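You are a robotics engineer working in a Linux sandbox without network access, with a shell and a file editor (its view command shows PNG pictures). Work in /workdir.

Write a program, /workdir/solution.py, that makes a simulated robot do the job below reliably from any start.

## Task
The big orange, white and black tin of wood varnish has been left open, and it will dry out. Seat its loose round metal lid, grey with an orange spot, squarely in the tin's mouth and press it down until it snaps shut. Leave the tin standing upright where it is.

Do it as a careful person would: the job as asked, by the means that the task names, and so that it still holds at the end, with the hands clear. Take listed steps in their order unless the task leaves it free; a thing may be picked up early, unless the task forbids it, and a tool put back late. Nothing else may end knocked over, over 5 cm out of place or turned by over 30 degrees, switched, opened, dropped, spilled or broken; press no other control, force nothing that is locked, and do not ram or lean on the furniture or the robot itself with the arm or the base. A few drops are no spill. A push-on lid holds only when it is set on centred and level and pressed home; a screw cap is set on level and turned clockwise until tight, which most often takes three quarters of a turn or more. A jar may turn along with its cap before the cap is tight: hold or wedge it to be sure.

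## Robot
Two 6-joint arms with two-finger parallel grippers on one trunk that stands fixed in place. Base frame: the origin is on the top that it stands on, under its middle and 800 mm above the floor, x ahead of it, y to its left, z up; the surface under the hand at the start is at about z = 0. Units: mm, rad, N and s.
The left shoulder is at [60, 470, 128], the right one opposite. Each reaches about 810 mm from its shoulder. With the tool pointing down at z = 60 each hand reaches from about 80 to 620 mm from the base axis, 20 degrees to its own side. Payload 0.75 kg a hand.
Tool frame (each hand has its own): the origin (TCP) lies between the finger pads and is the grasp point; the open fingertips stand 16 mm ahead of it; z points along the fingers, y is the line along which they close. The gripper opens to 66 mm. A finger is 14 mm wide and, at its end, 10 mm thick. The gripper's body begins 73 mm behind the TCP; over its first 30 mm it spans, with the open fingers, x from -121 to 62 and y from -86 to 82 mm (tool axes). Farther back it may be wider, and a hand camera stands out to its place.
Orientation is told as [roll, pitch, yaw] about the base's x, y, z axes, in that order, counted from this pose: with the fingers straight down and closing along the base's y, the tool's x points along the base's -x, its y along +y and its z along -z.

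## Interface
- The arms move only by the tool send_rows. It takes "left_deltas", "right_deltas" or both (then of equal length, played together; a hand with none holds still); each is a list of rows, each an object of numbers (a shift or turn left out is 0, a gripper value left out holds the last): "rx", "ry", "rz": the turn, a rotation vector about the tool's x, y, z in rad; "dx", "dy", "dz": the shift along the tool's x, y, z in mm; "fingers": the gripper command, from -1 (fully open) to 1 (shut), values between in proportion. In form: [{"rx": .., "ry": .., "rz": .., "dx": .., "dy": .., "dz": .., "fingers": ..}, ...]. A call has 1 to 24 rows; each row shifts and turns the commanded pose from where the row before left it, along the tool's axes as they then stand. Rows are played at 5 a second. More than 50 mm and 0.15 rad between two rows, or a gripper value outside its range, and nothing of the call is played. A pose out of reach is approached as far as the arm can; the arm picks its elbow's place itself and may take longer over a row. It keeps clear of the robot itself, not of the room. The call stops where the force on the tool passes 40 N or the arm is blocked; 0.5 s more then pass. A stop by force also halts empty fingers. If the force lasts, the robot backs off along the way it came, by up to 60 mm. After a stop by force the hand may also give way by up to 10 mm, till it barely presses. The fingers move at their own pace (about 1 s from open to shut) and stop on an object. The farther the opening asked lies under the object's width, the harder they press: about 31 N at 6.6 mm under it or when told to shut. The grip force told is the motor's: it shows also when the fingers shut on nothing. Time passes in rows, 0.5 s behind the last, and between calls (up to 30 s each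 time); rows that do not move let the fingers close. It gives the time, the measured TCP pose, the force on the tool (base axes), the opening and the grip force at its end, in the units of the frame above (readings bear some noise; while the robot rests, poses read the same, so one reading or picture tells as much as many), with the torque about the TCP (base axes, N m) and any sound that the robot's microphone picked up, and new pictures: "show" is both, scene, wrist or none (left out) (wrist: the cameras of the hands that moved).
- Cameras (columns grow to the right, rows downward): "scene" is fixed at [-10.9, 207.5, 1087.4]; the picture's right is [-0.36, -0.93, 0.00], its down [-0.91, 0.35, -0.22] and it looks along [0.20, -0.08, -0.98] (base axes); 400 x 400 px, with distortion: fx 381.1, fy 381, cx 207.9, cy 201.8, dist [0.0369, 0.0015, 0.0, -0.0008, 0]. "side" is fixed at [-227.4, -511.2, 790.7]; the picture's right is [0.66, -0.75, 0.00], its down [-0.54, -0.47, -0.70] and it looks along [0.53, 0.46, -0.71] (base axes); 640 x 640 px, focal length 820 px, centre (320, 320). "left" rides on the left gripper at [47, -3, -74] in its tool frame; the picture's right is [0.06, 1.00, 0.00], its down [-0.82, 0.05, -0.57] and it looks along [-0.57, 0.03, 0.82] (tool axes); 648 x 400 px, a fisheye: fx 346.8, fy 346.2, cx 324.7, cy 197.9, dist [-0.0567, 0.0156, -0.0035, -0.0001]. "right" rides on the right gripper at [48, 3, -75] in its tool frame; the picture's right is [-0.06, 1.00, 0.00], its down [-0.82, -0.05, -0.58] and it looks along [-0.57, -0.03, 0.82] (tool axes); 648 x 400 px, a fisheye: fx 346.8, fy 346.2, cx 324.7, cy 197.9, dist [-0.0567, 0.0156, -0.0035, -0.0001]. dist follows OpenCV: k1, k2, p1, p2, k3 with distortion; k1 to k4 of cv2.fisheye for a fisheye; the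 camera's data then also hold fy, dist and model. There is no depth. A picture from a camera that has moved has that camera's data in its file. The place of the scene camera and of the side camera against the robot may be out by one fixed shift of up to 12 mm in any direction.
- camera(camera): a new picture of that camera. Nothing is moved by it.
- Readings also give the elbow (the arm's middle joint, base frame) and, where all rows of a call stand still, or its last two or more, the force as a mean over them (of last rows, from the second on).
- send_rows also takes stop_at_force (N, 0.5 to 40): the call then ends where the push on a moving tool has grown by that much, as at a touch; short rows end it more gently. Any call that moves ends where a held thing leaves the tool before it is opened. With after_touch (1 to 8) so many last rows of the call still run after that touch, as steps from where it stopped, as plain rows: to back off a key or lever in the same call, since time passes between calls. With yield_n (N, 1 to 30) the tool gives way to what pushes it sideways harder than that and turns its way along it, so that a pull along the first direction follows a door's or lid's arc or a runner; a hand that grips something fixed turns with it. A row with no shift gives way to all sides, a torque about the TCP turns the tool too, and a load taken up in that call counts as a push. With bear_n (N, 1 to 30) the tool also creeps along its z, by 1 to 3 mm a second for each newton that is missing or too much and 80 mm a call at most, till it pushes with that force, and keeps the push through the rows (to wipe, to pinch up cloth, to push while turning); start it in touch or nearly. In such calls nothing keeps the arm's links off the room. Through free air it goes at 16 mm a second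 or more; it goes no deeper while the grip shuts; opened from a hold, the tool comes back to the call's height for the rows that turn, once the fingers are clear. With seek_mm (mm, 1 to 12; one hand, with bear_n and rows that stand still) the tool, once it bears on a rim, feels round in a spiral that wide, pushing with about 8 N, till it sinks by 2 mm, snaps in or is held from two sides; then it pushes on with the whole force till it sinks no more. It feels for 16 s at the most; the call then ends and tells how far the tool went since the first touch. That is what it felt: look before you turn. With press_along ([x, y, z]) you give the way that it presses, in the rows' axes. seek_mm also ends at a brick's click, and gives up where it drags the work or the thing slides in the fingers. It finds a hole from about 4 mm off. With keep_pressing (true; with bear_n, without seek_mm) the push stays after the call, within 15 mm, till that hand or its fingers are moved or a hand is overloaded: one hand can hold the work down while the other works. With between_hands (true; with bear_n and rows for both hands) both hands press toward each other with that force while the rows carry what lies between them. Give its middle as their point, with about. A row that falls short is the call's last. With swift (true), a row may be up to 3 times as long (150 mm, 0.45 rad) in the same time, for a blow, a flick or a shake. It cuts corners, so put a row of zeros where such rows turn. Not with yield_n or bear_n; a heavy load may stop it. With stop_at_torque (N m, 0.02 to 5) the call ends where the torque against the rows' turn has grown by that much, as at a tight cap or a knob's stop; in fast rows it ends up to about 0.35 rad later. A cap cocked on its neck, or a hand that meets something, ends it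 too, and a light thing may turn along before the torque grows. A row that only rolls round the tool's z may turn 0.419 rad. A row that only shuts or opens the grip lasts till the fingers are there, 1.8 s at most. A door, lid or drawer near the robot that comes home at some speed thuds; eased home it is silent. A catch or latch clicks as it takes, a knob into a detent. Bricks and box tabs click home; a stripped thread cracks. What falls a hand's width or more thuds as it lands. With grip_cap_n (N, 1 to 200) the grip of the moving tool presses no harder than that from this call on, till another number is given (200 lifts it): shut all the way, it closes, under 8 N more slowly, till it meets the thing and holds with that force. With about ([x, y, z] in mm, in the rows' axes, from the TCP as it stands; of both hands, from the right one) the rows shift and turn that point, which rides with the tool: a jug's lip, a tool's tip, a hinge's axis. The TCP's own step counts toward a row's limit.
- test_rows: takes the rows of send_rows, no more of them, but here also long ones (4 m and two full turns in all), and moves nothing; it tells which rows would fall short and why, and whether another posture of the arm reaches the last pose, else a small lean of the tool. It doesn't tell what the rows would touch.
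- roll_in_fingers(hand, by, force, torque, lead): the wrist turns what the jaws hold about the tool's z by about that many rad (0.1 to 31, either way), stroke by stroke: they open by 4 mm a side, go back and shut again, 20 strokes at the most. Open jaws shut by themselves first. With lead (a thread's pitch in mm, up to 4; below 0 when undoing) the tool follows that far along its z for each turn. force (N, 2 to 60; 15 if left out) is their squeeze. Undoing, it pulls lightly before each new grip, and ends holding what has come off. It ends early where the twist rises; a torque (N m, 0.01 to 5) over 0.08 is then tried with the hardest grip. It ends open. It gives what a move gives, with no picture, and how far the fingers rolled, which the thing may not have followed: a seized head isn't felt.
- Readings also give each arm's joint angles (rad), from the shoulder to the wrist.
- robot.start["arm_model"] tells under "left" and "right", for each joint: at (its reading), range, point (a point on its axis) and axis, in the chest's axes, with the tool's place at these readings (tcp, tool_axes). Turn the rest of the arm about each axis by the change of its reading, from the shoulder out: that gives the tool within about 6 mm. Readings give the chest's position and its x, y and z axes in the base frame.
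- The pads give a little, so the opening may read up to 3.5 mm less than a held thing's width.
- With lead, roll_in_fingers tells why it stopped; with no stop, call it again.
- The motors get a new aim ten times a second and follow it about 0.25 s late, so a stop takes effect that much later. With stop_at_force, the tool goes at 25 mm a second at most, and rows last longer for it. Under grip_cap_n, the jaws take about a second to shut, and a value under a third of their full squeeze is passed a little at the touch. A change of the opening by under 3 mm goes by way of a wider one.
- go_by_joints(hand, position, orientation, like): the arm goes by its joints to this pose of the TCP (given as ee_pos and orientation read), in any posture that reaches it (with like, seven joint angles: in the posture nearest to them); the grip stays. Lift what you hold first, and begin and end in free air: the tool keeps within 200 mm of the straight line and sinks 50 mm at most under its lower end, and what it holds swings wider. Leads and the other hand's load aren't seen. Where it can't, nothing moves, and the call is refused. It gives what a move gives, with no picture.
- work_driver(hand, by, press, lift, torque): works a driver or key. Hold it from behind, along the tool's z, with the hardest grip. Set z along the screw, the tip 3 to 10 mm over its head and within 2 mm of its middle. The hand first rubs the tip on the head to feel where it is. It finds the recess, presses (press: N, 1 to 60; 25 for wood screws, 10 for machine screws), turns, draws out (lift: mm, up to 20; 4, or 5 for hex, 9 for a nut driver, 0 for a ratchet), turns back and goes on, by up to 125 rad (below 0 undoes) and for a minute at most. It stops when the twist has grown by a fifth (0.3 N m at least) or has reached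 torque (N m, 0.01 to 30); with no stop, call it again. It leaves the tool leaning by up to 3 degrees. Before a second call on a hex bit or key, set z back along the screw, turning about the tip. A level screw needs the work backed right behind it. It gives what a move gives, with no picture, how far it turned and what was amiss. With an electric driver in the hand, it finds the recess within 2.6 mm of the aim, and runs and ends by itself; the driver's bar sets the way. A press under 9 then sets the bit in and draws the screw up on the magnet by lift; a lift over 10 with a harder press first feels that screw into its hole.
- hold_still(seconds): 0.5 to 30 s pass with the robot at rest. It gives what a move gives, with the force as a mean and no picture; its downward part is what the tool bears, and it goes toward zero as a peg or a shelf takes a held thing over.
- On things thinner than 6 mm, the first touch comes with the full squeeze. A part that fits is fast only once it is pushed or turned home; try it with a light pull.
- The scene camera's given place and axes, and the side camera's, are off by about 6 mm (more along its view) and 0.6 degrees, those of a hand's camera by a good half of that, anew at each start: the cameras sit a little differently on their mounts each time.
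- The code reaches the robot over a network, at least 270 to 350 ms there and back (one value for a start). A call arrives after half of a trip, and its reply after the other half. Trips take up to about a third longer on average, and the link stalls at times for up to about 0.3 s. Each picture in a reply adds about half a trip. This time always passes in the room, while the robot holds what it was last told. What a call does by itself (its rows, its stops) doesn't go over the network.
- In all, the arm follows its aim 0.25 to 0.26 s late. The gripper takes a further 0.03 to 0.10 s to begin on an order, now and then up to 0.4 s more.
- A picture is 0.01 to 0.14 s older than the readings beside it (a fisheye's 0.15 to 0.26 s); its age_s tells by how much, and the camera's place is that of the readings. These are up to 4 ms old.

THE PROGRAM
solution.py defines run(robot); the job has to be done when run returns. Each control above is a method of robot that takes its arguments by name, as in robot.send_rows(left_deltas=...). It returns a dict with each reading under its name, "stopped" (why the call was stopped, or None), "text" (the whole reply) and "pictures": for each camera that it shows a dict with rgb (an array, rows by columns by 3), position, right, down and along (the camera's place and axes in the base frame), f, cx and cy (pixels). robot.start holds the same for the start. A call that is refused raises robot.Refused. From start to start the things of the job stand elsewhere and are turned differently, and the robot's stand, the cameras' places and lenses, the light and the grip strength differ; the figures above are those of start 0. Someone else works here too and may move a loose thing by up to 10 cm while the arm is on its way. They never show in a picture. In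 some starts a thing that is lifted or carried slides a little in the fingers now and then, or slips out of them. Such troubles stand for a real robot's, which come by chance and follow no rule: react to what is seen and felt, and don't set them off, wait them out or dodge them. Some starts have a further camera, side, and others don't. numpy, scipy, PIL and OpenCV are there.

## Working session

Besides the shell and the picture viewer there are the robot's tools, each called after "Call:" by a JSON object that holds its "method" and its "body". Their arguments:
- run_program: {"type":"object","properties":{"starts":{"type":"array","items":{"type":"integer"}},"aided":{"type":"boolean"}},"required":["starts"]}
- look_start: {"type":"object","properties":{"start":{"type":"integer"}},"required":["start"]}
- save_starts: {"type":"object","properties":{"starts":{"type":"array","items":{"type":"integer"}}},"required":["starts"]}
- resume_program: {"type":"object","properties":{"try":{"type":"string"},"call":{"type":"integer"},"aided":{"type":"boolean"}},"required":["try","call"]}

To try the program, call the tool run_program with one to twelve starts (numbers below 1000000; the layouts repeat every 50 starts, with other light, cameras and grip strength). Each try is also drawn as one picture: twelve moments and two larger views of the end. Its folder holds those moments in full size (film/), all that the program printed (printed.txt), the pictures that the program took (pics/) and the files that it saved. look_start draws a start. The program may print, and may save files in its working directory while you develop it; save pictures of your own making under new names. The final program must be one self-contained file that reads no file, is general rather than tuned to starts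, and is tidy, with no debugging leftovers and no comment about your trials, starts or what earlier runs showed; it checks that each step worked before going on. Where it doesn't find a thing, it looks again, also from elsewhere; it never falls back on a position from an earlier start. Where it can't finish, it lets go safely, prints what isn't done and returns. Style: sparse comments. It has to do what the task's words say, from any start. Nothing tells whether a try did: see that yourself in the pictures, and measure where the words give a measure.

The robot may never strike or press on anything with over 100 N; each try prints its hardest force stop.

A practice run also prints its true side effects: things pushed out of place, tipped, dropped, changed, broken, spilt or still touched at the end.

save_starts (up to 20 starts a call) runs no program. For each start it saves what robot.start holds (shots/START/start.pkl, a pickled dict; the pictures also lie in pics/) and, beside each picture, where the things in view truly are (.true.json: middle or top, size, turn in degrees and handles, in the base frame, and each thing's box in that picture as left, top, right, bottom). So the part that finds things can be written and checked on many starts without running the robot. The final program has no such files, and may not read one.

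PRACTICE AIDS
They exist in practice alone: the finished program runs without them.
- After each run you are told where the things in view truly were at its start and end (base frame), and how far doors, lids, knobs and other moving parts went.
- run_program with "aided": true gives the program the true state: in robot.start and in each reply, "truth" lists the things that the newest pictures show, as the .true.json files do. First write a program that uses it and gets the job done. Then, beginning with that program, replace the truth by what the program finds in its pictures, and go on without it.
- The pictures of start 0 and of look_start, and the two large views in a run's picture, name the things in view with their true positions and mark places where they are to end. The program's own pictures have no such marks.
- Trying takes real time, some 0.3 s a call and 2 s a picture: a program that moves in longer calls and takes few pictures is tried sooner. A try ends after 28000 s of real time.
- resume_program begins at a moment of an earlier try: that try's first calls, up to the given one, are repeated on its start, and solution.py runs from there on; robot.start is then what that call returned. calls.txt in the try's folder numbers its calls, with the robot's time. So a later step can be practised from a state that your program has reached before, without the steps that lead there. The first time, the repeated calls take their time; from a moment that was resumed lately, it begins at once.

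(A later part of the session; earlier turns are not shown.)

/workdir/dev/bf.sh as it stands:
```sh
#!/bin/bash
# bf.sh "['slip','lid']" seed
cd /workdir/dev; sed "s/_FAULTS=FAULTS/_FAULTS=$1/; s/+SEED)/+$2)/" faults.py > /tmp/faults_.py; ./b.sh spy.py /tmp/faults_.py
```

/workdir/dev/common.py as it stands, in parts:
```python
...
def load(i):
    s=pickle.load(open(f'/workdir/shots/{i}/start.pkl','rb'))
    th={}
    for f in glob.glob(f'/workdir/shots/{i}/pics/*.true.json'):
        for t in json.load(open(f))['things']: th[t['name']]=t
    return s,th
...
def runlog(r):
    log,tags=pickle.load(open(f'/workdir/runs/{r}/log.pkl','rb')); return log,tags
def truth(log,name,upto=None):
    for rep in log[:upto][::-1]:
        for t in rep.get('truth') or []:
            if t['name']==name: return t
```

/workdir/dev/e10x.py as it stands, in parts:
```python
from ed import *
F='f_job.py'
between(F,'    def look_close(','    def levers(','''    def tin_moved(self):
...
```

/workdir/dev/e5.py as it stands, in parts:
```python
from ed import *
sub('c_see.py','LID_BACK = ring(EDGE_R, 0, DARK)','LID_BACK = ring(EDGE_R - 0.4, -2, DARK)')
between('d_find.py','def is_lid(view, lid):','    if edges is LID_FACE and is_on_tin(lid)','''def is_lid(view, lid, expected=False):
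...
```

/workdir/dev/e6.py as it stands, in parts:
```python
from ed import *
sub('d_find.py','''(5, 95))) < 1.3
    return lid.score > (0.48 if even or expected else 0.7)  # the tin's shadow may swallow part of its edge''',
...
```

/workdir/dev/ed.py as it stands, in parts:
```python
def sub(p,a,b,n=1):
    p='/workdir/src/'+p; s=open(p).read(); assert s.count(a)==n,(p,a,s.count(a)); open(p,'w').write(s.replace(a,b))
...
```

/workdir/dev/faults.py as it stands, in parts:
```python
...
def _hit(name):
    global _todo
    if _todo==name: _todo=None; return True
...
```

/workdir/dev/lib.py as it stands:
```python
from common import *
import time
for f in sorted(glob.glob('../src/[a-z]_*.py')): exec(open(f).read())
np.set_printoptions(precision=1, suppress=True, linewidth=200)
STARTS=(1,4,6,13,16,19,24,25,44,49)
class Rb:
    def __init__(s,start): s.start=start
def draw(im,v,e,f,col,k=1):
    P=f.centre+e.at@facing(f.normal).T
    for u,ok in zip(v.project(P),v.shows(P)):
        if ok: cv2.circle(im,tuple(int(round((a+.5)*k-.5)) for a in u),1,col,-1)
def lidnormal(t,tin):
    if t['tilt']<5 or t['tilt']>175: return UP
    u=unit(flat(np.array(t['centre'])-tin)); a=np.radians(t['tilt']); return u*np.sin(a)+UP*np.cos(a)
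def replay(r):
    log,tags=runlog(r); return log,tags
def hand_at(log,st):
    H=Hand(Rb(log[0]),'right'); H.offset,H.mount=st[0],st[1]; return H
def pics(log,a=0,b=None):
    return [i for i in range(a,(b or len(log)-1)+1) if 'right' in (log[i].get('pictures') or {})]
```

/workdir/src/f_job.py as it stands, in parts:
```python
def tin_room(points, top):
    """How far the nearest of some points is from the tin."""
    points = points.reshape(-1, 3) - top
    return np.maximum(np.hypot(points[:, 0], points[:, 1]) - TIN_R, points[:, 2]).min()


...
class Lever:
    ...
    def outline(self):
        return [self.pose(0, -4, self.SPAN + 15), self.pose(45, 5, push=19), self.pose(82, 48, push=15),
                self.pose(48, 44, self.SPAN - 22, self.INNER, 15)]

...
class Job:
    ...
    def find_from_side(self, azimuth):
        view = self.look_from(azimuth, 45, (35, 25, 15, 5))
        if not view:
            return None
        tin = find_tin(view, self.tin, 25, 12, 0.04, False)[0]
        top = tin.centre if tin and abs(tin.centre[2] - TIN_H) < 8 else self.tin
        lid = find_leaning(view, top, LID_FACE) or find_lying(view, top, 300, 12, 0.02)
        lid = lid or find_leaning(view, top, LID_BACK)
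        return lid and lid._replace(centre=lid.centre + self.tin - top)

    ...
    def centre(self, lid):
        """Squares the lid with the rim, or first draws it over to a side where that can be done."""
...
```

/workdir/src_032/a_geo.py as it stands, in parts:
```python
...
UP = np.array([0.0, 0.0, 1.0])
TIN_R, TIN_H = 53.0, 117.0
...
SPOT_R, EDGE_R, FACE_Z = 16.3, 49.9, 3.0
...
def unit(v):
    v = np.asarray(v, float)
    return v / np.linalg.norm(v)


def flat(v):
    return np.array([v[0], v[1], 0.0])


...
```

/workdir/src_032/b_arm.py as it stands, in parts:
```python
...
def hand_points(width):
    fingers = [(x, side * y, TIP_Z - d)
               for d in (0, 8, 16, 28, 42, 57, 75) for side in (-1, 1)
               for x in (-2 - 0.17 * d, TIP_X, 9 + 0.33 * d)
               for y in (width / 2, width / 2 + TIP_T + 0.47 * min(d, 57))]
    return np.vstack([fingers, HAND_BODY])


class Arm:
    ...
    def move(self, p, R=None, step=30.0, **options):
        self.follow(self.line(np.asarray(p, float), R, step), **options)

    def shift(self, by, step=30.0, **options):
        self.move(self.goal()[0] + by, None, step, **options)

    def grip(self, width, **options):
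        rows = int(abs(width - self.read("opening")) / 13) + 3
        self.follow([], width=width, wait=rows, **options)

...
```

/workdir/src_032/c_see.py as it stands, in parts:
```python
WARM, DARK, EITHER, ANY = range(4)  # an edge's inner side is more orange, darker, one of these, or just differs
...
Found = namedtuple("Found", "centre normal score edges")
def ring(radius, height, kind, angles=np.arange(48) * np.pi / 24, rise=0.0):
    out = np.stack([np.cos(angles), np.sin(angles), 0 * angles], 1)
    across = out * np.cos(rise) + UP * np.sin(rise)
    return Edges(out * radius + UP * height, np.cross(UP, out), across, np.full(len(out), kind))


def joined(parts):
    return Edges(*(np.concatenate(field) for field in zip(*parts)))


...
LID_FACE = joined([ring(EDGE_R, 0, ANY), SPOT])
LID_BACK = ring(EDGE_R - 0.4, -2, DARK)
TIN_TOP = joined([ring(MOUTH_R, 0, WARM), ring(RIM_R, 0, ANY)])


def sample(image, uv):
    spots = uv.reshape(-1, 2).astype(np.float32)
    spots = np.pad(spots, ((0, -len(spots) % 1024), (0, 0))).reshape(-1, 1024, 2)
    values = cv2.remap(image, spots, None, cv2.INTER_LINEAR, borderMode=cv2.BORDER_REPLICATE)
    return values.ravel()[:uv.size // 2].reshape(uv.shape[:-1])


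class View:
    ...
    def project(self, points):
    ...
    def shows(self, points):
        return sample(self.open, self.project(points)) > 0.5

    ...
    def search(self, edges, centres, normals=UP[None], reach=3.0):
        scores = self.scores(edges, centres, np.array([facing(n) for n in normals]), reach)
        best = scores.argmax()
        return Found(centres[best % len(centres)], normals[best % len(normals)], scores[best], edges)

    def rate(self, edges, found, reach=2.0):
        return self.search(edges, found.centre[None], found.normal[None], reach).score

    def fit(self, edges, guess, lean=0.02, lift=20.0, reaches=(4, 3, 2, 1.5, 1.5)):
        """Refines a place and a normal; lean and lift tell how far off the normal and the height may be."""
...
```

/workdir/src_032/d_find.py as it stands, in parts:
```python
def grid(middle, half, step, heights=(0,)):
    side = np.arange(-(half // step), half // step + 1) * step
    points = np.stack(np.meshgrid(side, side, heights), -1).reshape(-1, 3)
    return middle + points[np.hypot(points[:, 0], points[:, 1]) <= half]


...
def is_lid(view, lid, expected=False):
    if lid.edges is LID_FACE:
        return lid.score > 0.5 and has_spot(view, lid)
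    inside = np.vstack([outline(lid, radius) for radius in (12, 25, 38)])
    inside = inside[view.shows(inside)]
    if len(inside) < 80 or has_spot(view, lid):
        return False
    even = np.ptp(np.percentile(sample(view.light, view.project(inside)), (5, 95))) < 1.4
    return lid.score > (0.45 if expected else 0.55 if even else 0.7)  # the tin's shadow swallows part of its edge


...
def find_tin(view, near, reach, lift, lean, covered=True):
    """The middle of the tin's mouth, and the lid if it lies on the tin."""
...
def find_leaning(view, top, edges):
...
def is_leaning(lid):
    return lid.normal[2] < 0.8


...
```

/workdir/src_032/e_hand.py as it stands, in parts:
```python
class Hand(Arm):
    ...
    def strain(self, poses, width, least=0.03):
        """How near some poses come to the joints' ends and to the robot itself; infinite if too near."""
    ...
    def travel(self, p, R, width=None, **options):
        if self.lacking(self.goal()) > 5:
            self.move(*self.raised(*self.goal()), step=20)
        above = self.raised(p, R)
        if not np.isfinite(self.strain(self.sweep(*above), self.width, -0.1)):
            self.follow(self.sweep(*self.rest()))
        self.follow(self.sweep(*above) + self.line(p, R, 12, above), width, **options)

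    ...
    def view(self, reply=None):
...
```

View /workdir/dev/v.png

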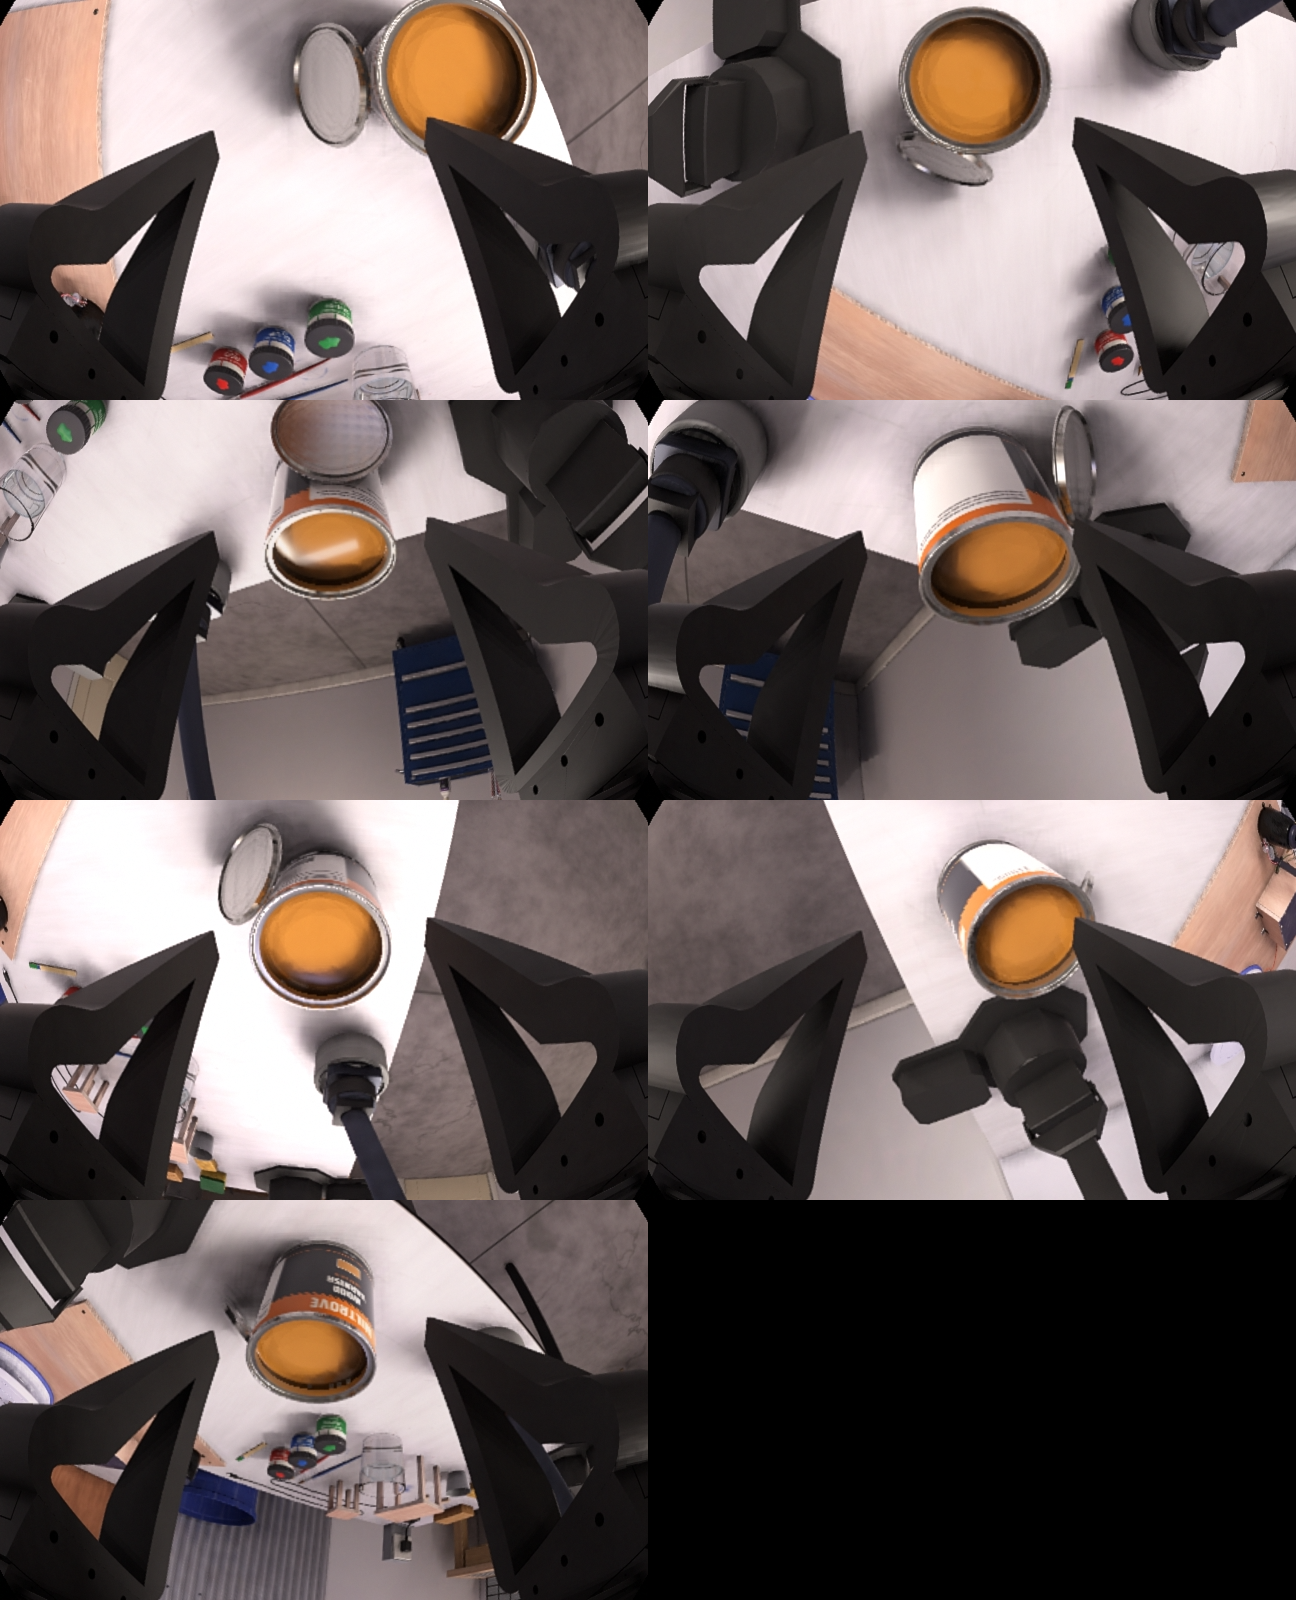

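```bash
cd /workdir/dev; cat > x3.py <<'E'
from lib import *
log,tags=runlog('033_start26')
t=[t for t in tags if t[0]=='survey'][2]
I=pics(log,t[1],t[2])
H=hand_at(log,t[3]); top=t[3][2]; ims=[]
L=truth(log,'lid'); T=np.array(truth(log,'wood varnish tin')['centre']); u=unit(flat(L['centre']-T)); a=np.radians(180-L['tilt']); n=u*np.sin(a)+UP*np.cos(a)
for i in I[:5]:
    v=H.view(log[i]); im=log[i]['pictures']['right']['rgb'].copy()
    tin=find_tin(v,top,25,12,0.04,False)[0]; tp=tin.centre if tin else top
    c=np.array(L['centre'])+tp-flat(T)-UP*TIN_H+n*1
    f=Found(c,n,0,LID_BACK)
    print(i,'cos %.2f'%(unit(v.eye-c)@n),end=' ')
    for e in (LID_BACK,ring(EDGE_R,-2,ANY),ring(EDGE_R,-2,DARK)):
        g=v.search(e,grid(c,6,1,(-4,-2,0,2,4)),n[None],1.0); g=v.fit(e,g,.05,2.)
        print('%.2f %.2f'%(g.score,v.rate(e,g,1.0)),g.centre-c,end=' | ')
    print()
    k=4; big=cv2.resize(im,None,fx=k,fy=k,interpolation=cv2.INTER_CUBIC); draw(big,v,LID_BACK,f,(0,255,0),k)
    m=(v.project(c[None])[0]*k).astype(int); big=np.pad(big,((300,300),(300,300),(0,0)))
    ims.append(big[m[1]:m[1]+600,m[0]+40:m[0]+560])
ims.append(ims[0]*0)
cv2.imwrite('v.png',np.vstack([np.hstack(ims[k:k+3]) for k in range(0,len(ims),3)])[...,::-1])
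E
rm -f v.png; python3 x3.py
```

```text
50 cos 0.53 0.50 0.50 [ 0.   1.3 -2.1] | 0.83 0.76 [-1.8  1.2 -2.9] | 0.46 0.47 [ 0.   1.2 -3.7] | 
53 cos 0.33 0.30 0.25 [ 1.3 -4.2  1.7] | 0.52 0.34 [ 0.3  0.2 -4.3] | 0.30 0.25 [ 1.1 -4.6  1.6] | 
55 cos 0.85 0.65 0.79 [-2.7  4.8 -5.4] | 0.73 0.64 [-3.1  3.4  0. ] | 0.67 0.79 [-3.2  5.  -6.6] | 
56 cos 0.29 0.46 0.46 [-0.1  0.2  4.2] | 0.59 0.40 [-1.8 -2.6 -1.6] | 0.48 0.47 [-0.2 -0.2  4. ] | 
58 cos 0.45 0.56 0.50 [3.1 1.4 3.1] | 0.76 0.70 [ 0.9  2.7 -1.7] | 0.56 0.51 [ 4.   2.6 -0.7] | 
```

View /workdir/dev/v.png

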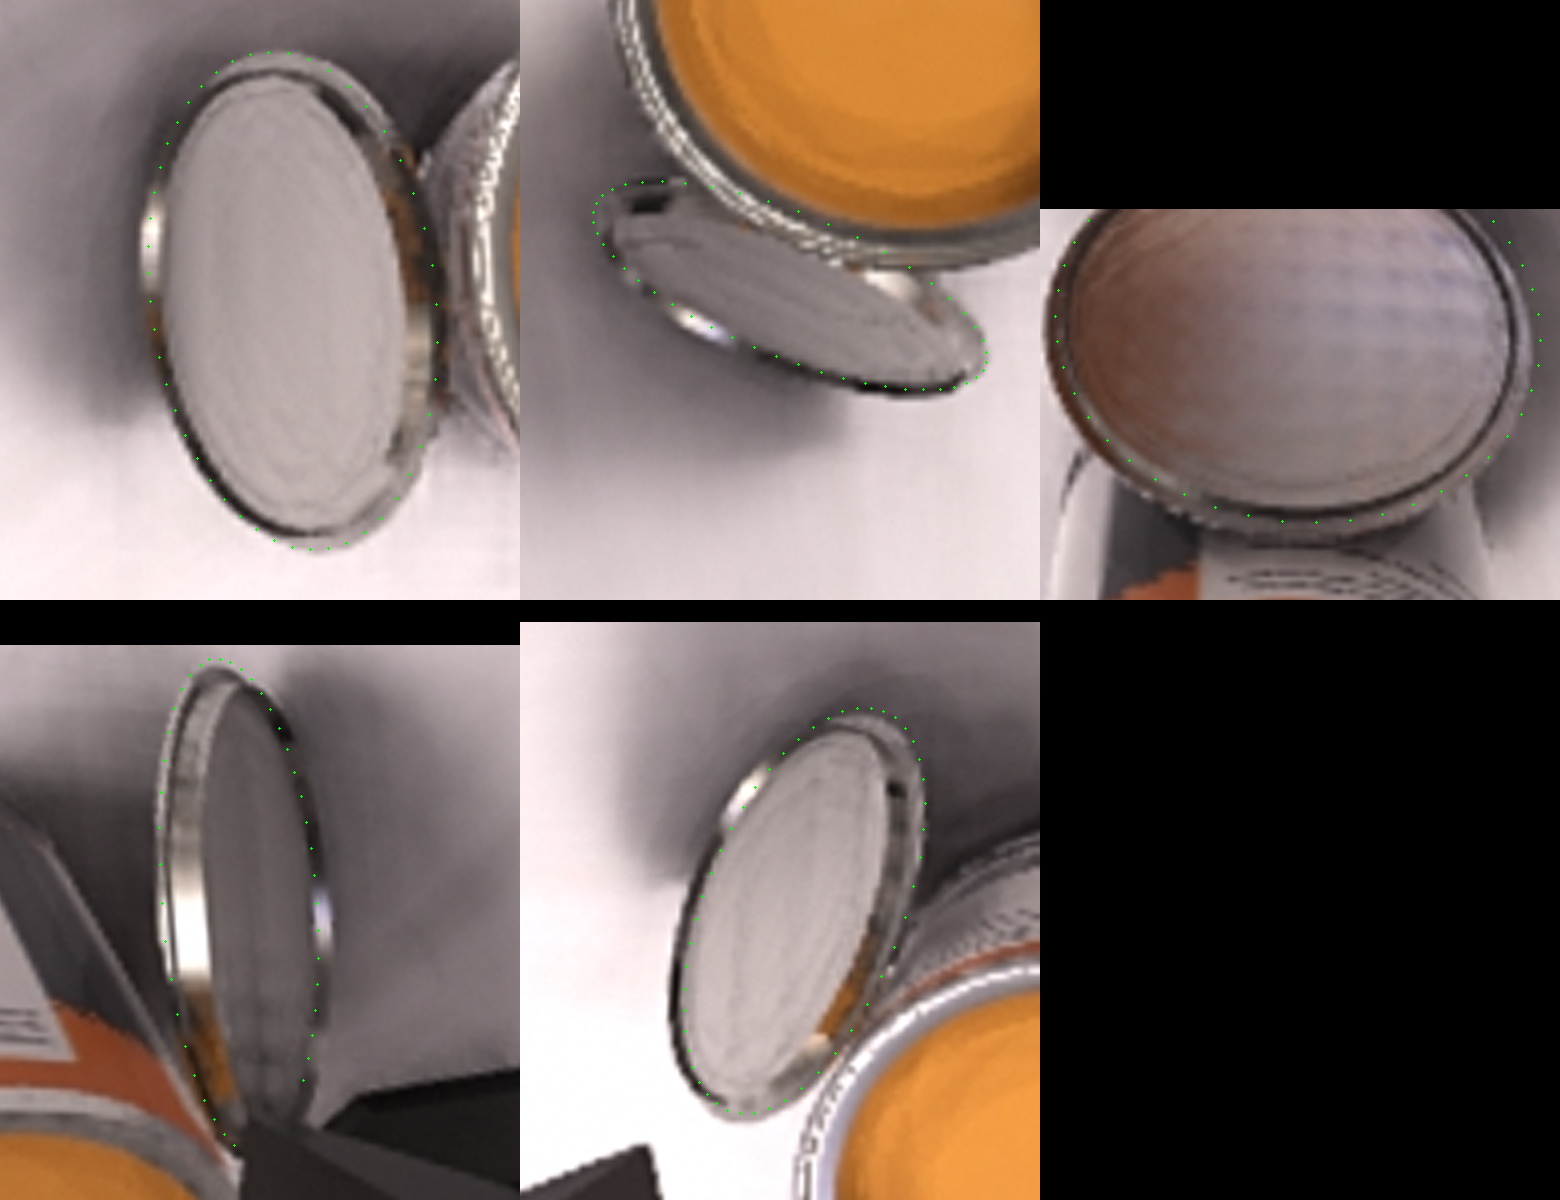

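```bash
cd /workdir/dev; cat > bk.py <<'E'
from lib import *
import sys
MODELS={'one':ring(EDGE_R,-2,ANY),'two':joined([ring(EDGE_R,-3,ANY),ring(45.5,1,ANY)])}
def rough(v,lid):
    P=[outline(lid,r) for r in (10,18,26,34)]
    L=np.array([sample(v.light,v.project(p)) for p in P]); ok=np.array([v.shows(p) for p in P])
    d=np.abs(np.diff(L,axis=0))[ok[1:]&ok[:-1]]
    return (np.percentile(d,90) if len(d) else 9),ok.mean()
def is_lid(v,lid,expected=False): return True
def scan(r,stages,maxn=99):
    log,tags=runlog(r); out=[]
    for t in tags:
        if t[0] not in stages: continue
        for i in pics(log,t[1],t[2]):
            H=hand_at(log,t[3]) if t[0]!='prepare' else hand_at(log,tags[1][3]); top=t[3][2] if t[0]!='prepare' else tags[1][3][2]
            v=H.view(log[i]); tin=find_tin(v,top,25,12,0.04,False)[0]; tp=tin.centre if tin and abs(tin.centre[2]-TIN_H)<8 else top
            L=truth(log,'lid',i); T=truth(log,'wood varnish tin',i); row=[]
            for k,e in MODELS.items():
                f=find_leaning(v,tp,e)
                if not f: row.append((0,0,0,99,0)); continue
                err=np.linalg.norm(f.centre-flat(tp)-(np.array(L['centre'])-flat(T['centre'])))
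                row.append((f.score,*rough(v,f),err,unit(v.eye-f.centre)@f.normal))
            out.append((r,i,L['tilt'],row))
            if len(out)>=maxn: return out
    return out
if __name__=='__main__':
    np.set_printoptions(precision=2)
    for r,i,tilt,row in scan('033_start26',['survey'],23)[2:]: print(i,tilt,*[np.array(x) for x in row])
    neg=[]
    for r in ['031_start63','031_start64','031_start70','031_start75','031_start79','031_start93','031_start95','031_start87','031_start60','033_start4','033_start3','033_start46','033_start16']:
        neg+=scan(r,['prepare','survey'],11)
    for m in range(2):
        X=np.array([x[3][m] for x in neg]); X=X[X[:,3]>15]; X=X[np.argsort(-X[:,0])]
        print('false',len(X)); print(X[:8])
E
python3 bk.py
```

```text
50 124 [0.69 0.12 1.   4.67 0.42] [ 0  0  0 99  0]
53 124 [ 0  0  0 99  0] [ 0  0  0 99  0]
55 124 [0.77 0.51 0.95 4.27 0.75] [ 0  0  0 99  0]
56 124 [ 0  0  0 99  0] [ 0  0  0 99  0]
58 124 [ 0  0  0 99  0] [ 0  0  0 99  0]
60 124 [ 0  0  0 99  0] [ 0  0  0 99  0]
62 124 [ 0  0  0 99  0] [ 0  0  0 99  0]
63 124 [ 0  0  0 99  0] [ 0  0  0 99  0]
68 124 [ 0  0  0 99  0] [ 0  0  0 99  0]
69 124 [0.77 0.51 1.   4.53 0.79] [ 0  0  0 99  0]
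70 124 [ 0  0  0 99  0] [ 0  0  0 99  0]
72 124 [ 0  0  0 99  0] [ 0  0  0 99  0]
74 124 [ 0  0  0 99  0] [ 0  0  0 99  0]
76 124 [ 0  0  0 99  0] [ 0  0  0 99  0]
77 124 [ 0  0  0 99  0] [ 0  0  0 99  0]
80 124 [ 0  0  0 99  0] [ 0  0  0 99  0]
82 124 [0.73 0.46 0.97 3.37 0.87] [0.73 0.45 0.98 4.77 0.83]
83 124 [ 0  0  0 99  0] [ 0  0  0 99  0]
85 124 [ 0  0  0 99  0] [ 0  0  0 99  0]
86 124 [ 0  0  0 99  0] [ 0  0  0 99  0]
88 124 [ 0  0  0 99  0] [ 0  0  0 99  0]Traceback (most recent call last):
  File "/workdir/dev/bk.py", line 31, in <module>
    neg+=scan(r,['prepare','survey'],11)
         ~~~~^^^^^^^^^^^^^^^^^^^^^^^^^^^
  File "/workdir/dev/bk.py", line 23, in scan
    out.append((r,i,L['tilt'],row))
                    ~^^^^^^^^
TypeError: 'NoneType' object is not subscriptable
```

```bash
cd /workdir/dev; sed -i 's/^def is_lid(v,lid,expected=False): return True/import lib; lib.is_lid=lambda *a: True/; s/L=truth(log,.lid.,i); T=truth(log,.wood varnish tin.,i); row=\[\]/L=truth(log,"lid",i) or truth(log,"lid",i+6); T=truth(log,"wood varnish tin",i); row=[]\n            if not L or not T: continue/' bk.py; python3 bk.py
```

```text
50 124 [0.69 0.12 1.   4.67 0.42] [ 0.36  0.12  1.   10.34  0.45]
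53 124 [ 0  0  0 99  0] [ 0  0  0 99  0]
55 124 [0.77 0.51 0.95 4.27 0.75] [0.67 0.47 0.95 4.41 0.81]
56 124 [ 0.39  1.06  0.91 44.73  0.56] [ 0.26  1.05  0.96 34.35  0.54]
58 124 [ 0.07  1.5   1.   36.04  0.57] [ 0.11  1.68  1.   32.73  0.61]
60 124 [ -0.14   0.1    1.   170.79   0.61] [ -0.15   0.09   1.   168.01   0.64]
62 124 [  0.33   1.68   1.   119.56   0.52] [  0.49   1.97   1.   113.82   0.55]
63 124 [ 0  0  0 99  0] [ 0  0  0 99  0]
68 124 [ 0  0  0 99  0] [ 0  0  0 99  0]
69 124 [0.77 0.51 1.   4.53 0.79] [0.68 0.48 1.   4.9  0.86]
70 124 [ 0.43  1.54  1.   20.53  0.45] [ 0.33  1.21  1.   34.28  0.58]
72 124 [ 0.27  2.16  1.   19.56  0.57] [ 0.07  1.7   0.99 36.04  0.62]
74 124 [ -0.08   0.08   1.   166.63   0.63] [ -0.15   0.08   1.   168.13   0.62]
76 124 [  0.38   1.85   1.   119.65   0.53] [  0.46   1.96   1.   111.9    0.52]
77 124 [ 0  0  0 99  0] [ 0  0  0 99  0]
80 124 [ 0  0  0 99  0] [ 0  0  0 99  0]
82 124 [0.73 0.46 0.97 3.37 0.87] [0.73 0.45 0.98 4.77 0.83]
83 124 [ 0.42  1.18  0.95 40.97  0.56] [ 0.29  1.16  0.88 45.02  0.57]
85 124 [ 0.08  1.61  1.   30.05  0.61] [ 0.05  1.29  1.   37.41  0.6 ]
86 124 [ -0.12   0.17   0.15 122.1    0.49] [ -0.2    0.13   0.11 139.43   0.62]
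88 124 [  0.34   1.44   1.   117.01   0.55] [  0.47   1.99   1.   116.58   0.54]
false 111
[[  0.46   2.98   1.    72.9    0.38]
 [  0.45   1.62   1.    56.51   0.39]
 [  0.43   1.89   1.    71.09   0.34]
 [  0.43   1.69   1.   105.74   0.34]
 [  0.39   2.32   1.    96.73   0.38]
 [  0.36   1.51   1.   101.39   0.44]
 [  0.36   2.82   1.    67.82   0.45]
 [  0.35   1.21   1.   115.97   0.37]]
false 114
[[  0.55   0.33   1.    86.71   0.56]
 [  0.5    1.76   1.    71.69   0.43]
 [  0.42   2.25   1.    21.73   0.51]
 [  0.41   1.28   1.   113.58   0.44]
 [  0.41   1.56   1.   109.     0.37]
 [  0.39   2.64   1.    68.53   0.34]
 [  0.39   1.6    1.   101.7    0.42]
 [  0.38   3.18   1.    83.49   0.38]]
```

```bash
cd /workdir/dev; cat > e11x.py <<'E'
from ed import *
sub('c_see.py','''LID_BACK = ring(EDGE_R - 0.4, -2, DARK)
''','''LID_BACK = ring(EDGE_R - 0.4, -2, DARK)
LEANING_BACK = ring(EDGE_R, -2, ANY)  # upright, it mirrors the room
''')
sub('f_job.py','find_leaning(view, top, LID_BACK)','find_leaning(view, top, LEANING_BACK)')
sub('d_find.py','even = np.ptp(','even = is_leaning(lid) or np.ptp(')
E
python3 e11x.py; cat >> faults.py <<'E'
_f_pinch=Job.pinch
def _pinch(self,*a): self._last=a; return _f_pinch(self,*a)
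Job.pinch=_pinch
_f_lay2=Job.lay
def _lay2(self):
    arm=self.arm
    if hasattr(self,'_last') and _hit('flip'):
        lid,top,side,flip,entry,pitch,splay=self._last; sign=np.sign(_f_pinch(self,*self._last)[0][3][1][:,1]@lid.normal); c=[]
        m=arm.load.mean(0)
        for s in(1,-1):
            for f in(1,-1):
                for pi in (30,40,50,60,70,80):
                    R=_f_pinch(self,lid,top,s,f,entry,pi,0)[0][3][1]; p=lid.centre+lid.normal*5-R@m
                    if np.sign(R[:,1]@lid.normal)!=sign and tin_room(p+hand_points(16)@R.T,top)>2: c.append((arm.strain([(p,R)],24),p,R))
        c=[x for x in c if np.isfinite(x[0])]
        if c:
            _,p,R=min(c,key=lambda x:x[0]); arm.travel(p+UP*25+flat(lid.normal)*30,R); arm.move(p+UP*1,step=5,touching=True); arm.grip(18); arm.load=arm.load[:0]; arm.shift(-R[:,2]*40,step=5); print('flipped'); return
    return _f_lay2(self)
Job.lay=_lay2
E
./bf.sh "['flip']" 0
```

```text
(no output)
```

Call:
{"method": "run_program", "body": {"starts": [101,105,113,114,120,129], "aided": true}}

```text
start 101: the program ran to its end; ended at 276 s after 112 calls; force stops 0; side effects: none; picture: runs/034_start101/film.png
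truly, at the start (base frame, mm): wood varnish tin middle [204.0, -254.0, 59.0], turned -124.0 degrees; model table middle [310.0, 325.0, 51.0], turned 172.0 degrees; plywood offcut middle [410.0, 495.0, 5.0], turned -145.0 degrees; plywood offcut middle [385.0, 550.0, 5.0], turned 160.0 degrees; paint mixing cup middle [260.0, 435.0, 23.0], turned 180.0 degrees; model stool middle [480.0, 290.0, 38.0], turned -168.0 degrees; lid middle [201.0, -180.0, 49.0], turned -180.0 degrees; beeswax block middle [275.0, 540.0, 11.0], turned -85.0 degrees; battery charger middle [520.0, 550.0, 14.0], turned -90.0 degrees; sanding block middle [425.0, 660.0, 15.0], turned -176.0 degrees; sponge middle [275.0, 655.0, 16.0]; battery charger plug middle [628.0, 665.0, 78.0], turned -90.0 degrees; battery charger cord middle [574.0, 642.0, 11.0]; charging lead middle [603.0, 310.0, 2.0]; blue art brush middle [430.0, 205.0, 5.0], turned -3.0 degrees; rinsing glass middle [265.0, 205.0, 46.0], turned 180.0 degrees
truly, at the end (base frame, mm): wood varnish tin middle [192.0, -234.0, 59.0], turned -127.0 degrees; model table middle [310.0, 325.0, 51.0], turned 172.0 degrees; paint mixing cup middle [260.0, 435.0, 23.0], turned 180.0 degrees; lid middle [192.0, -234.0, 119.0], turned 135.0 degrees; beeswax block middle [275.0, 540.0, 11.0], turned -85.0 degrees; plywood offcut middle [410.0, 495.0, 5.0], turned -145.0 degrees; plywood offcut middle [385.0, 550.0, 5.0], turned 160.0 degrees; model stool middle [480.0, 290.0, 38.0], turned -168.0 degrees; small wooden chair middle [627.0, -531.0, 165.0], turned 174.0 degrees; sponge middle [275.0, 655.0, 16.0]; rinsing glass middle [265.0, 205.0, 46.0], turned 180.0 degrees; battery charger middle [520.0, 550.0, 14.0], turned -90.0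 degrees; sanding block middle [425.0, 660.0, 15.0], turned -176.0 degrees; turntable plate middle [623.0, -541.0, 72.0], turned to 0.0 degrees (shut 0.0, open 90.0); blue art brush middle [430.0, 205.0, 5.0], turned -3.0 degrees; red art brush middle [425.0, 165.0, 5.0], turned 3.0 degrees
truly, parts that move: teach arm fore link turns from 0 (shut) to 100 (open) degrees: 0 at the start, 0 to 0 on the way, 0 at the end; teach arm upper link turns from 0 (shut) to 60 (open) degrees: -0 at the start, -0 to -0 on the way, -0 at the end; turntable plate turns from 0 (shut) to 90 (open) degrees: 0 at the start, 0 to 0 on the way, 0 at the end; teach arm hand turns from 0 (shut) to 110 (open) degrees: 0 at the start, 0 to 0 on the way, 0 at the end; teach arm swivel turns from 0 (shut) to -45 (open) degrees: -0 at the start, -0 to -0 on the way, -0 at the end
FAULT flip
The lid is shut.
take lay pres cent pres cent pres put_

start 105: the program ran to its end; ended at 258 s after 81 calls; force stops 0; side effects: none; picture: runs/034_start105/film.png
truly, at the start (base frame, mm): wood varnish tin middle [181.0, 38.0, 59.0], turned -139.0 degrees; lid of the blue paint middle [350.0, 195.0, 45.0], turned 180.0 degrees; lid of the green paint middle [270.0, 195.0, 45.0], turned 180.0 degrees; lid of the red paint middle [430.0, 195.0, 45.0], turned 180.0 degrees; pot of blue paint middle [350.0, 195.0, 24.0], turned 180.0 degrees; pot of green paint middle [270.0, 195.0, 24.0], turned 180.0 degrees; lid middle [214.0, -25.0, 49.0], turned -159.0 degrees; pot of red paint middle [430.0, 195.0, 24.0], turned 180.0 degrees; rinsing glass middle [265.0, 305.0, 46.0], turned 180.0 degrees; red art brush middle [425.0, 265.0, 5.0], turned 3.0 degrees; teach arm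 fore link middle [554.0, -18.0, 90.0], turned to 0.0 degrees (shut 0.0, open 100.0); teach arm upper link middle [563.0, 8.0, 127.0], turned to -0.0 degrees (shut 0.0, open 60.0); model table middle [310.0, 425.0, 51.0], turned 172.0 degrees; stirring stick middle [480.0, 145.0, 2.0], turned -4.0 degrees; blue art brush middle [430.0, 305.0, 5.0], turned -3.0 degrees; teach arm hand middle [549.0, -1.0, 38.0], turned to 0.0 degrees (shut 0.0, open 110.0)
truly, at the end (base frame, mm): wood varnish tin middle [185.0, 33.0, 59.0], turned -137.0 degrees; model table middle [310.0, 425.0, 51.0], turned 172.0 degrees; model stool middle [480.0, 390.0, 38.0], turned -168.0 degrees; rinsing glass middle [265.0, 305.0, 46.0], turned 180.0 degrees; small wooden chair middle [627.0, -431.0, 165.0], turned 174.0 degrees; blue art brush middle [430.0, 305.0, 5.0], turned -3.0 degrees; plywood offcut middle [385.0, 650.0, 5.0], turned 160.0 degrees; lid of the blue paint middle [350.0, 195.0, 45.0], turned 180.0 degrees; lid of the green paint middle [270.0, 195.0, 45.0], turned 180.0 degrees; red art brush middle [425.0, 265.0, 5.0], turned 3.0 degrees; lid of the red paint middle [430.0, 195.0, 45.0], turned 180.0 degrees; pot of blue paint middle [350.0, 195.0, 24.0], turned 180.0 degrees; pot of green paint middle [270.0, 195.0, 24.0], turned 180.0 degrees; turntable plate middle [623.0, -441.0, 72.0], turned to 0.0 degrees (shut 0.0, open 90.0); pot of red paint middle [430.0, 195.0, 24.0], turned 180.0 degrees; battery charger middle [520.0, 650.0, 14.0], turned -90.0 degrees
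truly, parts that move: teach arm fore link turns from 0 (shut) to 100 (open) degrees: 0 at the start, 0 to 0 on the way, 0 at the end; teach arm upper link turns from 0 (shut) to 60 (open) degrees: -0 at the start, -0 to -0 on the way, -0 at the end; teach arm hand turns from 0 (shut) to 110 (open) degrees: 0 at the start, 0 to 0 on the way, 0 at the end; teach arm swivel turns from 0 (shut) to -45 (open) degrees: -0 at the start, -0 to -0 on the way, -0 at the end; turntable plate turns from 0 (shut) to 90 (open) degrees: 0 at the start, 0 to 0 on the way, 0 at the end
FAULT flip
The lid is shut.
take lay cent pres put_

start 113: the program ran to its end; ended at 313 s after 99 calls; force stops 0; side effects: none; picture: runs/034_start113/film.png
truly, at the start (base frame, mm): wood varnish tin middle [131.0, -101.0, 59.0], turned -42.0 degrees; plywood offcut middle [410.0, 495.0, 5.0], turned -145.0 degrees; model table middle [310.0, 325.0, 51.0], turned 172.0 degrees; plywood offcut middle [385.0, 550.0, 5.0], turned 160.0 degrees; paint mixing cup middle [260.0, 435.0, 23.0], turned 180.0 degrees; beeswax block middle [275.0, 540.0, 11.0], turned -85.0 degrees; battery charger middle [520.0, 550.0, 14.0], turned -90.0 degrees; model stool middle [480.0, 290.0, 38.0], turned -168.0 degrees; sanding block middle [425.0, 660.0, 15.0], turned -176.0 degrees; sponge middle [275.0, 655.0, 16.0]; battery charger cord middle [574.0, 642.0, 11.0]; battery charger plug middle [628.0, 665.0, 78.0], turned -90.0 degrees; charging lead middle [603.0, 310.0, 2.0]; blue art brush middle [430.0, 205.0, 5.0], turned -3.0 degrees; rinsing glass middle [265.0, 205.0, 46.0], turned 180.0 degrees; small wooden chair middle [627.0, -531.0, 165.0], turned 174.0 degrees
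truly, at the end (base frame, mm): wood varnish tin middle [129.0, -103.0, 59.0], turned -46.0 degrees; model table middle [310.0, 325.0, 51.0], turned 172.0 degrees; paint mixing cup middle [260.0, 435.0, 23.0], turned 180.0 degrees; beeswax block middle [275.0, 540.0, 11.0], turned -85.0 degrees; plywood offcut middle [410.0, 495.0, 5.0], turned -145.0 degrees; plywood offcut middle [385.0, 550.0, 5.0], turned 160.0 degrees; model stool middle [480.0, 290.0, 38.0], turned -168.0 degrees; sponge middle [275.0, 655.0, 16.0]; small wooden chair middle [627.0, -531.0, 165.0], turned 174.0 degrees; rinsing glass middle [265.0, 205.0, 46.0], turned 180.0 degrees; battery charger middle [520.0, 550.0, 14.0], turned -90.0 degrees; sanding block middle [425.0, 660.0, 15.0], turned -176.0 degrees; turntable plate middle [623.0, -541.0, 72.0], turned to 0.0 degrees (shut 0.0, open 90.0); blue art brush middle [430.0, 205.0, 5.0], turned -3.0 degrees; lid middle [129.0, -103.0, 119.0], turned 24.0 degrees; red art brush middle [425.0, 165.0, 5.0], turned 3.0 degrees
truly, parts that move: turntable plate turns from 0 (shut) to 90 (open) degrees: 0 at the start, 0 to 0 on the way, 0 at the end; teach arm fore link turns from 0 (shut) to 100 (open) degrees: 0 at the start, 0 to 0 on the way, 0 at the end; teach arm upper link turns from 0 (shut) to 60 (open) degrees: -0 at the start, -0 to -0 on the way, -0 at the end; teach arm hand turns from 0 (shut) to 110 (open) degrees: 0 at the start, 0 to 0 on the way, 0 at the end; teach arm swivel turns from 0 (shut) to -45 (open) degrees: -0 at the start, -0 to -0 on the way, -0 at the end
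FAULT flip
flipped
Setback: the close look doesn't show things where they were
The lid is shut.
take take take lay cent pres put_

start 114: the program ran to its end; ended at 298 s after 88 calls; force stops 0; side effects: none; picture: runs/034_start114/film.png
truly, at the start (base frame, mm): wood varnish tin middle [158.0, -190.0, 59.0], turned -92.0 degrees; model table middle [310.0, 375.0, 51.0], turned 172.0 degrees; model stool middle [480.0, 340.0, 38.0], turned -168.0 degrees; plywood offcut middle [410.0, 545.0, 5.0], turned -145.0 degrees; paint mixing cup middle [260.0, 485.0, 23.0], turned 180.0 degrees; plywood offcut middle [385.0, 600.0, 5.0], turned 160.0 degrees; beeswax block middle [275.0, 590.0, 11.0], turned -85.0 degrees; battery charger middle [520.0, 600.0, 14.0], turned -90.0 degrees; small wooden chair middle [627.0, -481.0, 165.0], turned 174.0 degrees; blue art brush middle [430.0, 255.0, 5.0], turned -3.0 degrees; rinsing glass middle [265.0, 255.0, 46.0], turned 180.0 degrees; sanding block middle [425.0, 710.0, 15.0], turned -176.0 degrees; charging lead middle [603.0, 360.0, 2.0]; lid middle [193.0, -129.0, 49.0], turned 154.0 degrees; red art brush middle [425.0, 215.0, 5.0], turned 3.0 degrees; sponge middle [275.0, 705.0, 16.0]
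truly, at the end (base frame, mm): wood varnish tin middle [151.0, -194.0, 59.0], turned -94.0 degrees; model table middle [310.0, 375.0, 51.0], turned 172.0 degrees; paint mixing cup middle [260.0, 485.0, 23.0], turned 180.0 degrees; model stool middle [480.0, 340.0, 38.0], turned -168.0 degrees; beeswax block middle [275.0, 590.0, 11.0], turned -85.0 degrees; rinsing glass middle [265.0, 255.0, 46.0], turned 180.0 degrees; plywood offcut middle [410.0, 545.0, 5.0], turned -145.0 degrees; small wooden chair middle [627.0, -481.0, 165.0], turned 174.0 degrees; lid middle [151.0, -194.0, 119.0], turned -175.0 degrees; plywood offcut middle [385.0, 600.0, 5.0], turned 160.0 degrees; blue art brush middle [430.0, 255.0, 5.0], turned -3.0 degrees; turntable plate middle [623.0, -491.0, 72.0], turned to 0.0 degrees (shut 0.0, open 90.0); sponge middle [275.0, 705.0, 16.0]; battery charger middle [520.0, 600.0, 14.0], turned -90.0 degrees; lid of the green paint middle [270.0, 145.0, 45.0], turned 180.0 degrees; lid of the blue paint middle [350.0, 145.0, 45.0], turned 180.0 degrees
truly, parts that move: turntable plate turns from 0 (shut) to 90 (open) degrees: 0 at the start, 0 to 0 on the way, 0 at the end; teach arm fore link turns from 0 (shut) to 100 (open) degrees: 0 at the start, 0 to 0 on the way, 0 at the end; teach arm upper link turns from 0 (shut) to 60 (open) degrees: -0 at the start, -0 to -0 on the way, -0 at the end; teach arm hand turns from 0 (shut) to 110 (open) degrees: 0 at the start, 0 to 0 on the way, 0 at the end
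FAULT flip
flipped
Setback: the close look doesn't show things where they were
The lid is shut.
take take take lay cent pres

start 120: the program ran to its end; ended at 216 s after 67 calls; force stops 0; side effects: none; picture: runs/034_start120/film.png
truly, at the start (base frame, mm): wood varnish tin middle [141.0, -183.0, 59.0], turned 177.0 degrees; model table middle [310.0, 375.0, 51.0], turned 172.0 degrees; model stool middle [480.0, 340.0, 38.0], turned -168.0 degrees; plywood offcut middle [410.0, 545.0, 5.0], turned -145.0 degrees; paint mixing cup middle [260.0, 485.0, 23.0], turned 180.0 degrees; plywood offcut middle [385.0, 600.0, 5.0], turned 160.0 degrees; beeswax block middle [275.0, 590.0, 11.0], turned -85.0 degrees; battery charger middle [520.0, 600.0, 14.0], turned -90.0 degrees; lid middle [188.0, -118.0, 45.0], turned 163.0 degrees; blue art brush middle [430.0, 255.0, 5.0], turned -3.0 degrees; rinsing glass middle [265.0, 255.0, 46.0], turned 180.0 degrees; sanding block middle [425.0, 710.0, 15.0], turned -176.0 degrees; charging lead middle [603.0, 360.0, 2.0]; sponge middle [275.0, 705.0, 16.0]; red art brush middle [425.0, 215.0, 5.0], turned 3.0 degrees; battery charger plug middle [628.0, 715.0, 78.0], turned -90.0 degrees
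truly, at the end (base frame, mm): wood varnish tin middle [136.0, -179.0, 59.0], turned 178.0 degrees; model table middle [310.0, 375.0, 51.0], turned 172.0 degrees; paint mixing cup middle [260.0, 485.0, 23.0], turned 180.0 degrees; model stool middle [480.0, 340.0, 38.0], turned -168.0 degrees; beeswax block middle [275.0, 590.0, 11.0], turned -85.0 degrees; plywood offcut middle [410.0, 545.0, 5.0], turned -145.0 degrees; rinsing glass middle [265.0, 255.0, 46.0], turned 180.0 degrees; plywood offcut middle [385.0, 600.0, 5.0], turned 160.0 degrees; small wooden chair middle [627.0, -481.0, 165.0], turned 174.0 degrees; lid middle [136.0, -179.0, 119.0], turned -153.0 degrees; blue art brush middle [430.0, 255.0, 5.0], turned -3.0 degrees; sponge middle [275.0, 705.0, 16.0]; battery charger middle [520.0, 600.0, 14.0], turned -90.0 degrees; turntable plate middle [623.0, -491.0, 72.0], turned to 0.0 degrees (shut 0.0, open 90.0); lid of the green paint middle [270.0, 145.0, 45.0], turned 180.0 degrees; lid of the blue paint middle [350.0, 145.0, 45.0], turned 180.0 degrees
truly, parts that move: turntable plate turns from 0 (shut) to 90 (open) degrees: 0 at the start, 0 to 0 on the way, 0 at the end; teach arm fore link turns from 0 (shut) to 100 (open) degrees: 0 at the start, 0 to 0 on the way, 0 at the end; teach arm upper link turns from 0 (shut) to 60 (open) degrees: -0 at the start, -0 to -0 on the way, -0 at the end; teach arm hand turns from 0 (shut) to 110 (open) degrees: 0 at the start, 0 to 0 on the way, 0 at the end
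FAULT flip
Setback: the close look doesn't show things where they were
The lid is shut.
take take lay cent pres

start 129: the program ran to its end; ended at 251 s after 83 calls; force stops 0; side effects: none; picture: runs/034_start129/film.png
truly, at the start (base frame, mm): wood varnish tin middle [200.0, -12.0, 59.0], turned -23.0 degrees; lid of the blue paint middle [350.0, 145.0, 45.0], turned 180.0 degrees; lid of the red paint middle [430.0, 145.0, 45.0], turned 180.0 degrees; lid of the green paint middle [270.0, 145.0, 45.0], turned 180.0 degrees; pot of blue paint middle [350.0, 145.0, 24.0], turned 180.0 degrees; pot of red paint middle [430.0, 145.0, 24.0], turned 180.0 degrees; red elbow wire middle [557.0, -52.0, 147.0]; pot of green paint middle [270.0, 145.0, 24.0], turned 180.0 degrees; green elbow wire middle [557.0, -51.0, 142.0]; teach arm upper link middle [563.0, -42.0, 127.0], turned to -0.0 degrees (shut 0.0, open 60.0); stirring stick middle [480.0, 95.0, 2.0], turned -4.0 degrees; lid middle [207.0, -86.0, 48.0], turned -175.0 degrees; teach arm fore link middle [554.0, -68.0, 90.0], turned to 0.0 degrees (shut 0.0, open 100.0); teach arm swivel middle [587.0, -17.0, 85.0], turned to -0.0 degrees (shut 0.0, open -45.0); red art brush middle [425.0, 215.0, 5.0], turned 3.0 degrees; teach arm hand middle [549.0, -51.0, 38.0], turned to 0.0 degrees (shut 0.0, open 110.0)
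truly, at the end (base frame, mm): wood varnish tin middle [197.0, -10.0, 59.0], turned -24.0 degrees; model table middle [310.0, 375.0, 51.0], turned 172.0 degrees; paint mixing cup middle [260.0, 485.0, 23.0], turned 180.0 degrees; beeswax block middle [275.0, 590.0, 11.0], turned -85.0 degrees; model stool middle [480.0, 340.0, 38.0], turned -168.0 degrees; plywood offcut middle [410.0, 545.0, 5.0], turned -145.0 degrees; plywood offcut middle [385.0, 600.0, 5.0], turned 160.0 degrees; rinsing glass middle [265.0, 255.0, 46.0], turned 180.0 degrees; small wooden chair middle [627.0, -481.0, 165.0], turned 174.0 degrees; blue art brush middle [430.0, 255.0, 5.0], turned -3.0 degrees; battery charger middle [520.0, 600.0, 14.0], turned -90.0 degrees; turntable plate middle [623.0, -491.0, 72.0], turned to 0.0 degrees (shut 0.0, open 90.0); sanding block middle [425.0, 710.0, 15.0], turned -176.0 degrees; lid of the green paint middle [270.0, 145.0, 45.0], turned 180.0 degrees; lid of the blue paint middle [350.0, 145.0, 45.0], turned 180.0 degrees; red art brush middle [425.0, 215.0, 5.0], turned 3.0 degrees
truly, parts that move: teach arm upper link turns from 0 (shut) to 60 (open) degrees: -0 at the start, -0 to -0 on the way, -0 at the end; teach arm fore link turns from 0 (shut) to 100 (open) degrees: 0 at the start, 0 to 0 on the way, 0 at the end; teach arm swivel turns from 0 (shut) to -45 (open) degrees: -0 at the start, -0 to -0 on the way, -0 at the end; teach arm hand turns from 0 (shut) to 110 (open) degrees: 0 at the start, 0 to 0 on the way, 0 at the end; turntable plate turns from 0 (shut) to 90 (open) degrees: 0 at the start, 0 to 0 on the way, 0 at the end
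FAULT flip
flipped
The lid is shut.
take take lay cent pres
```

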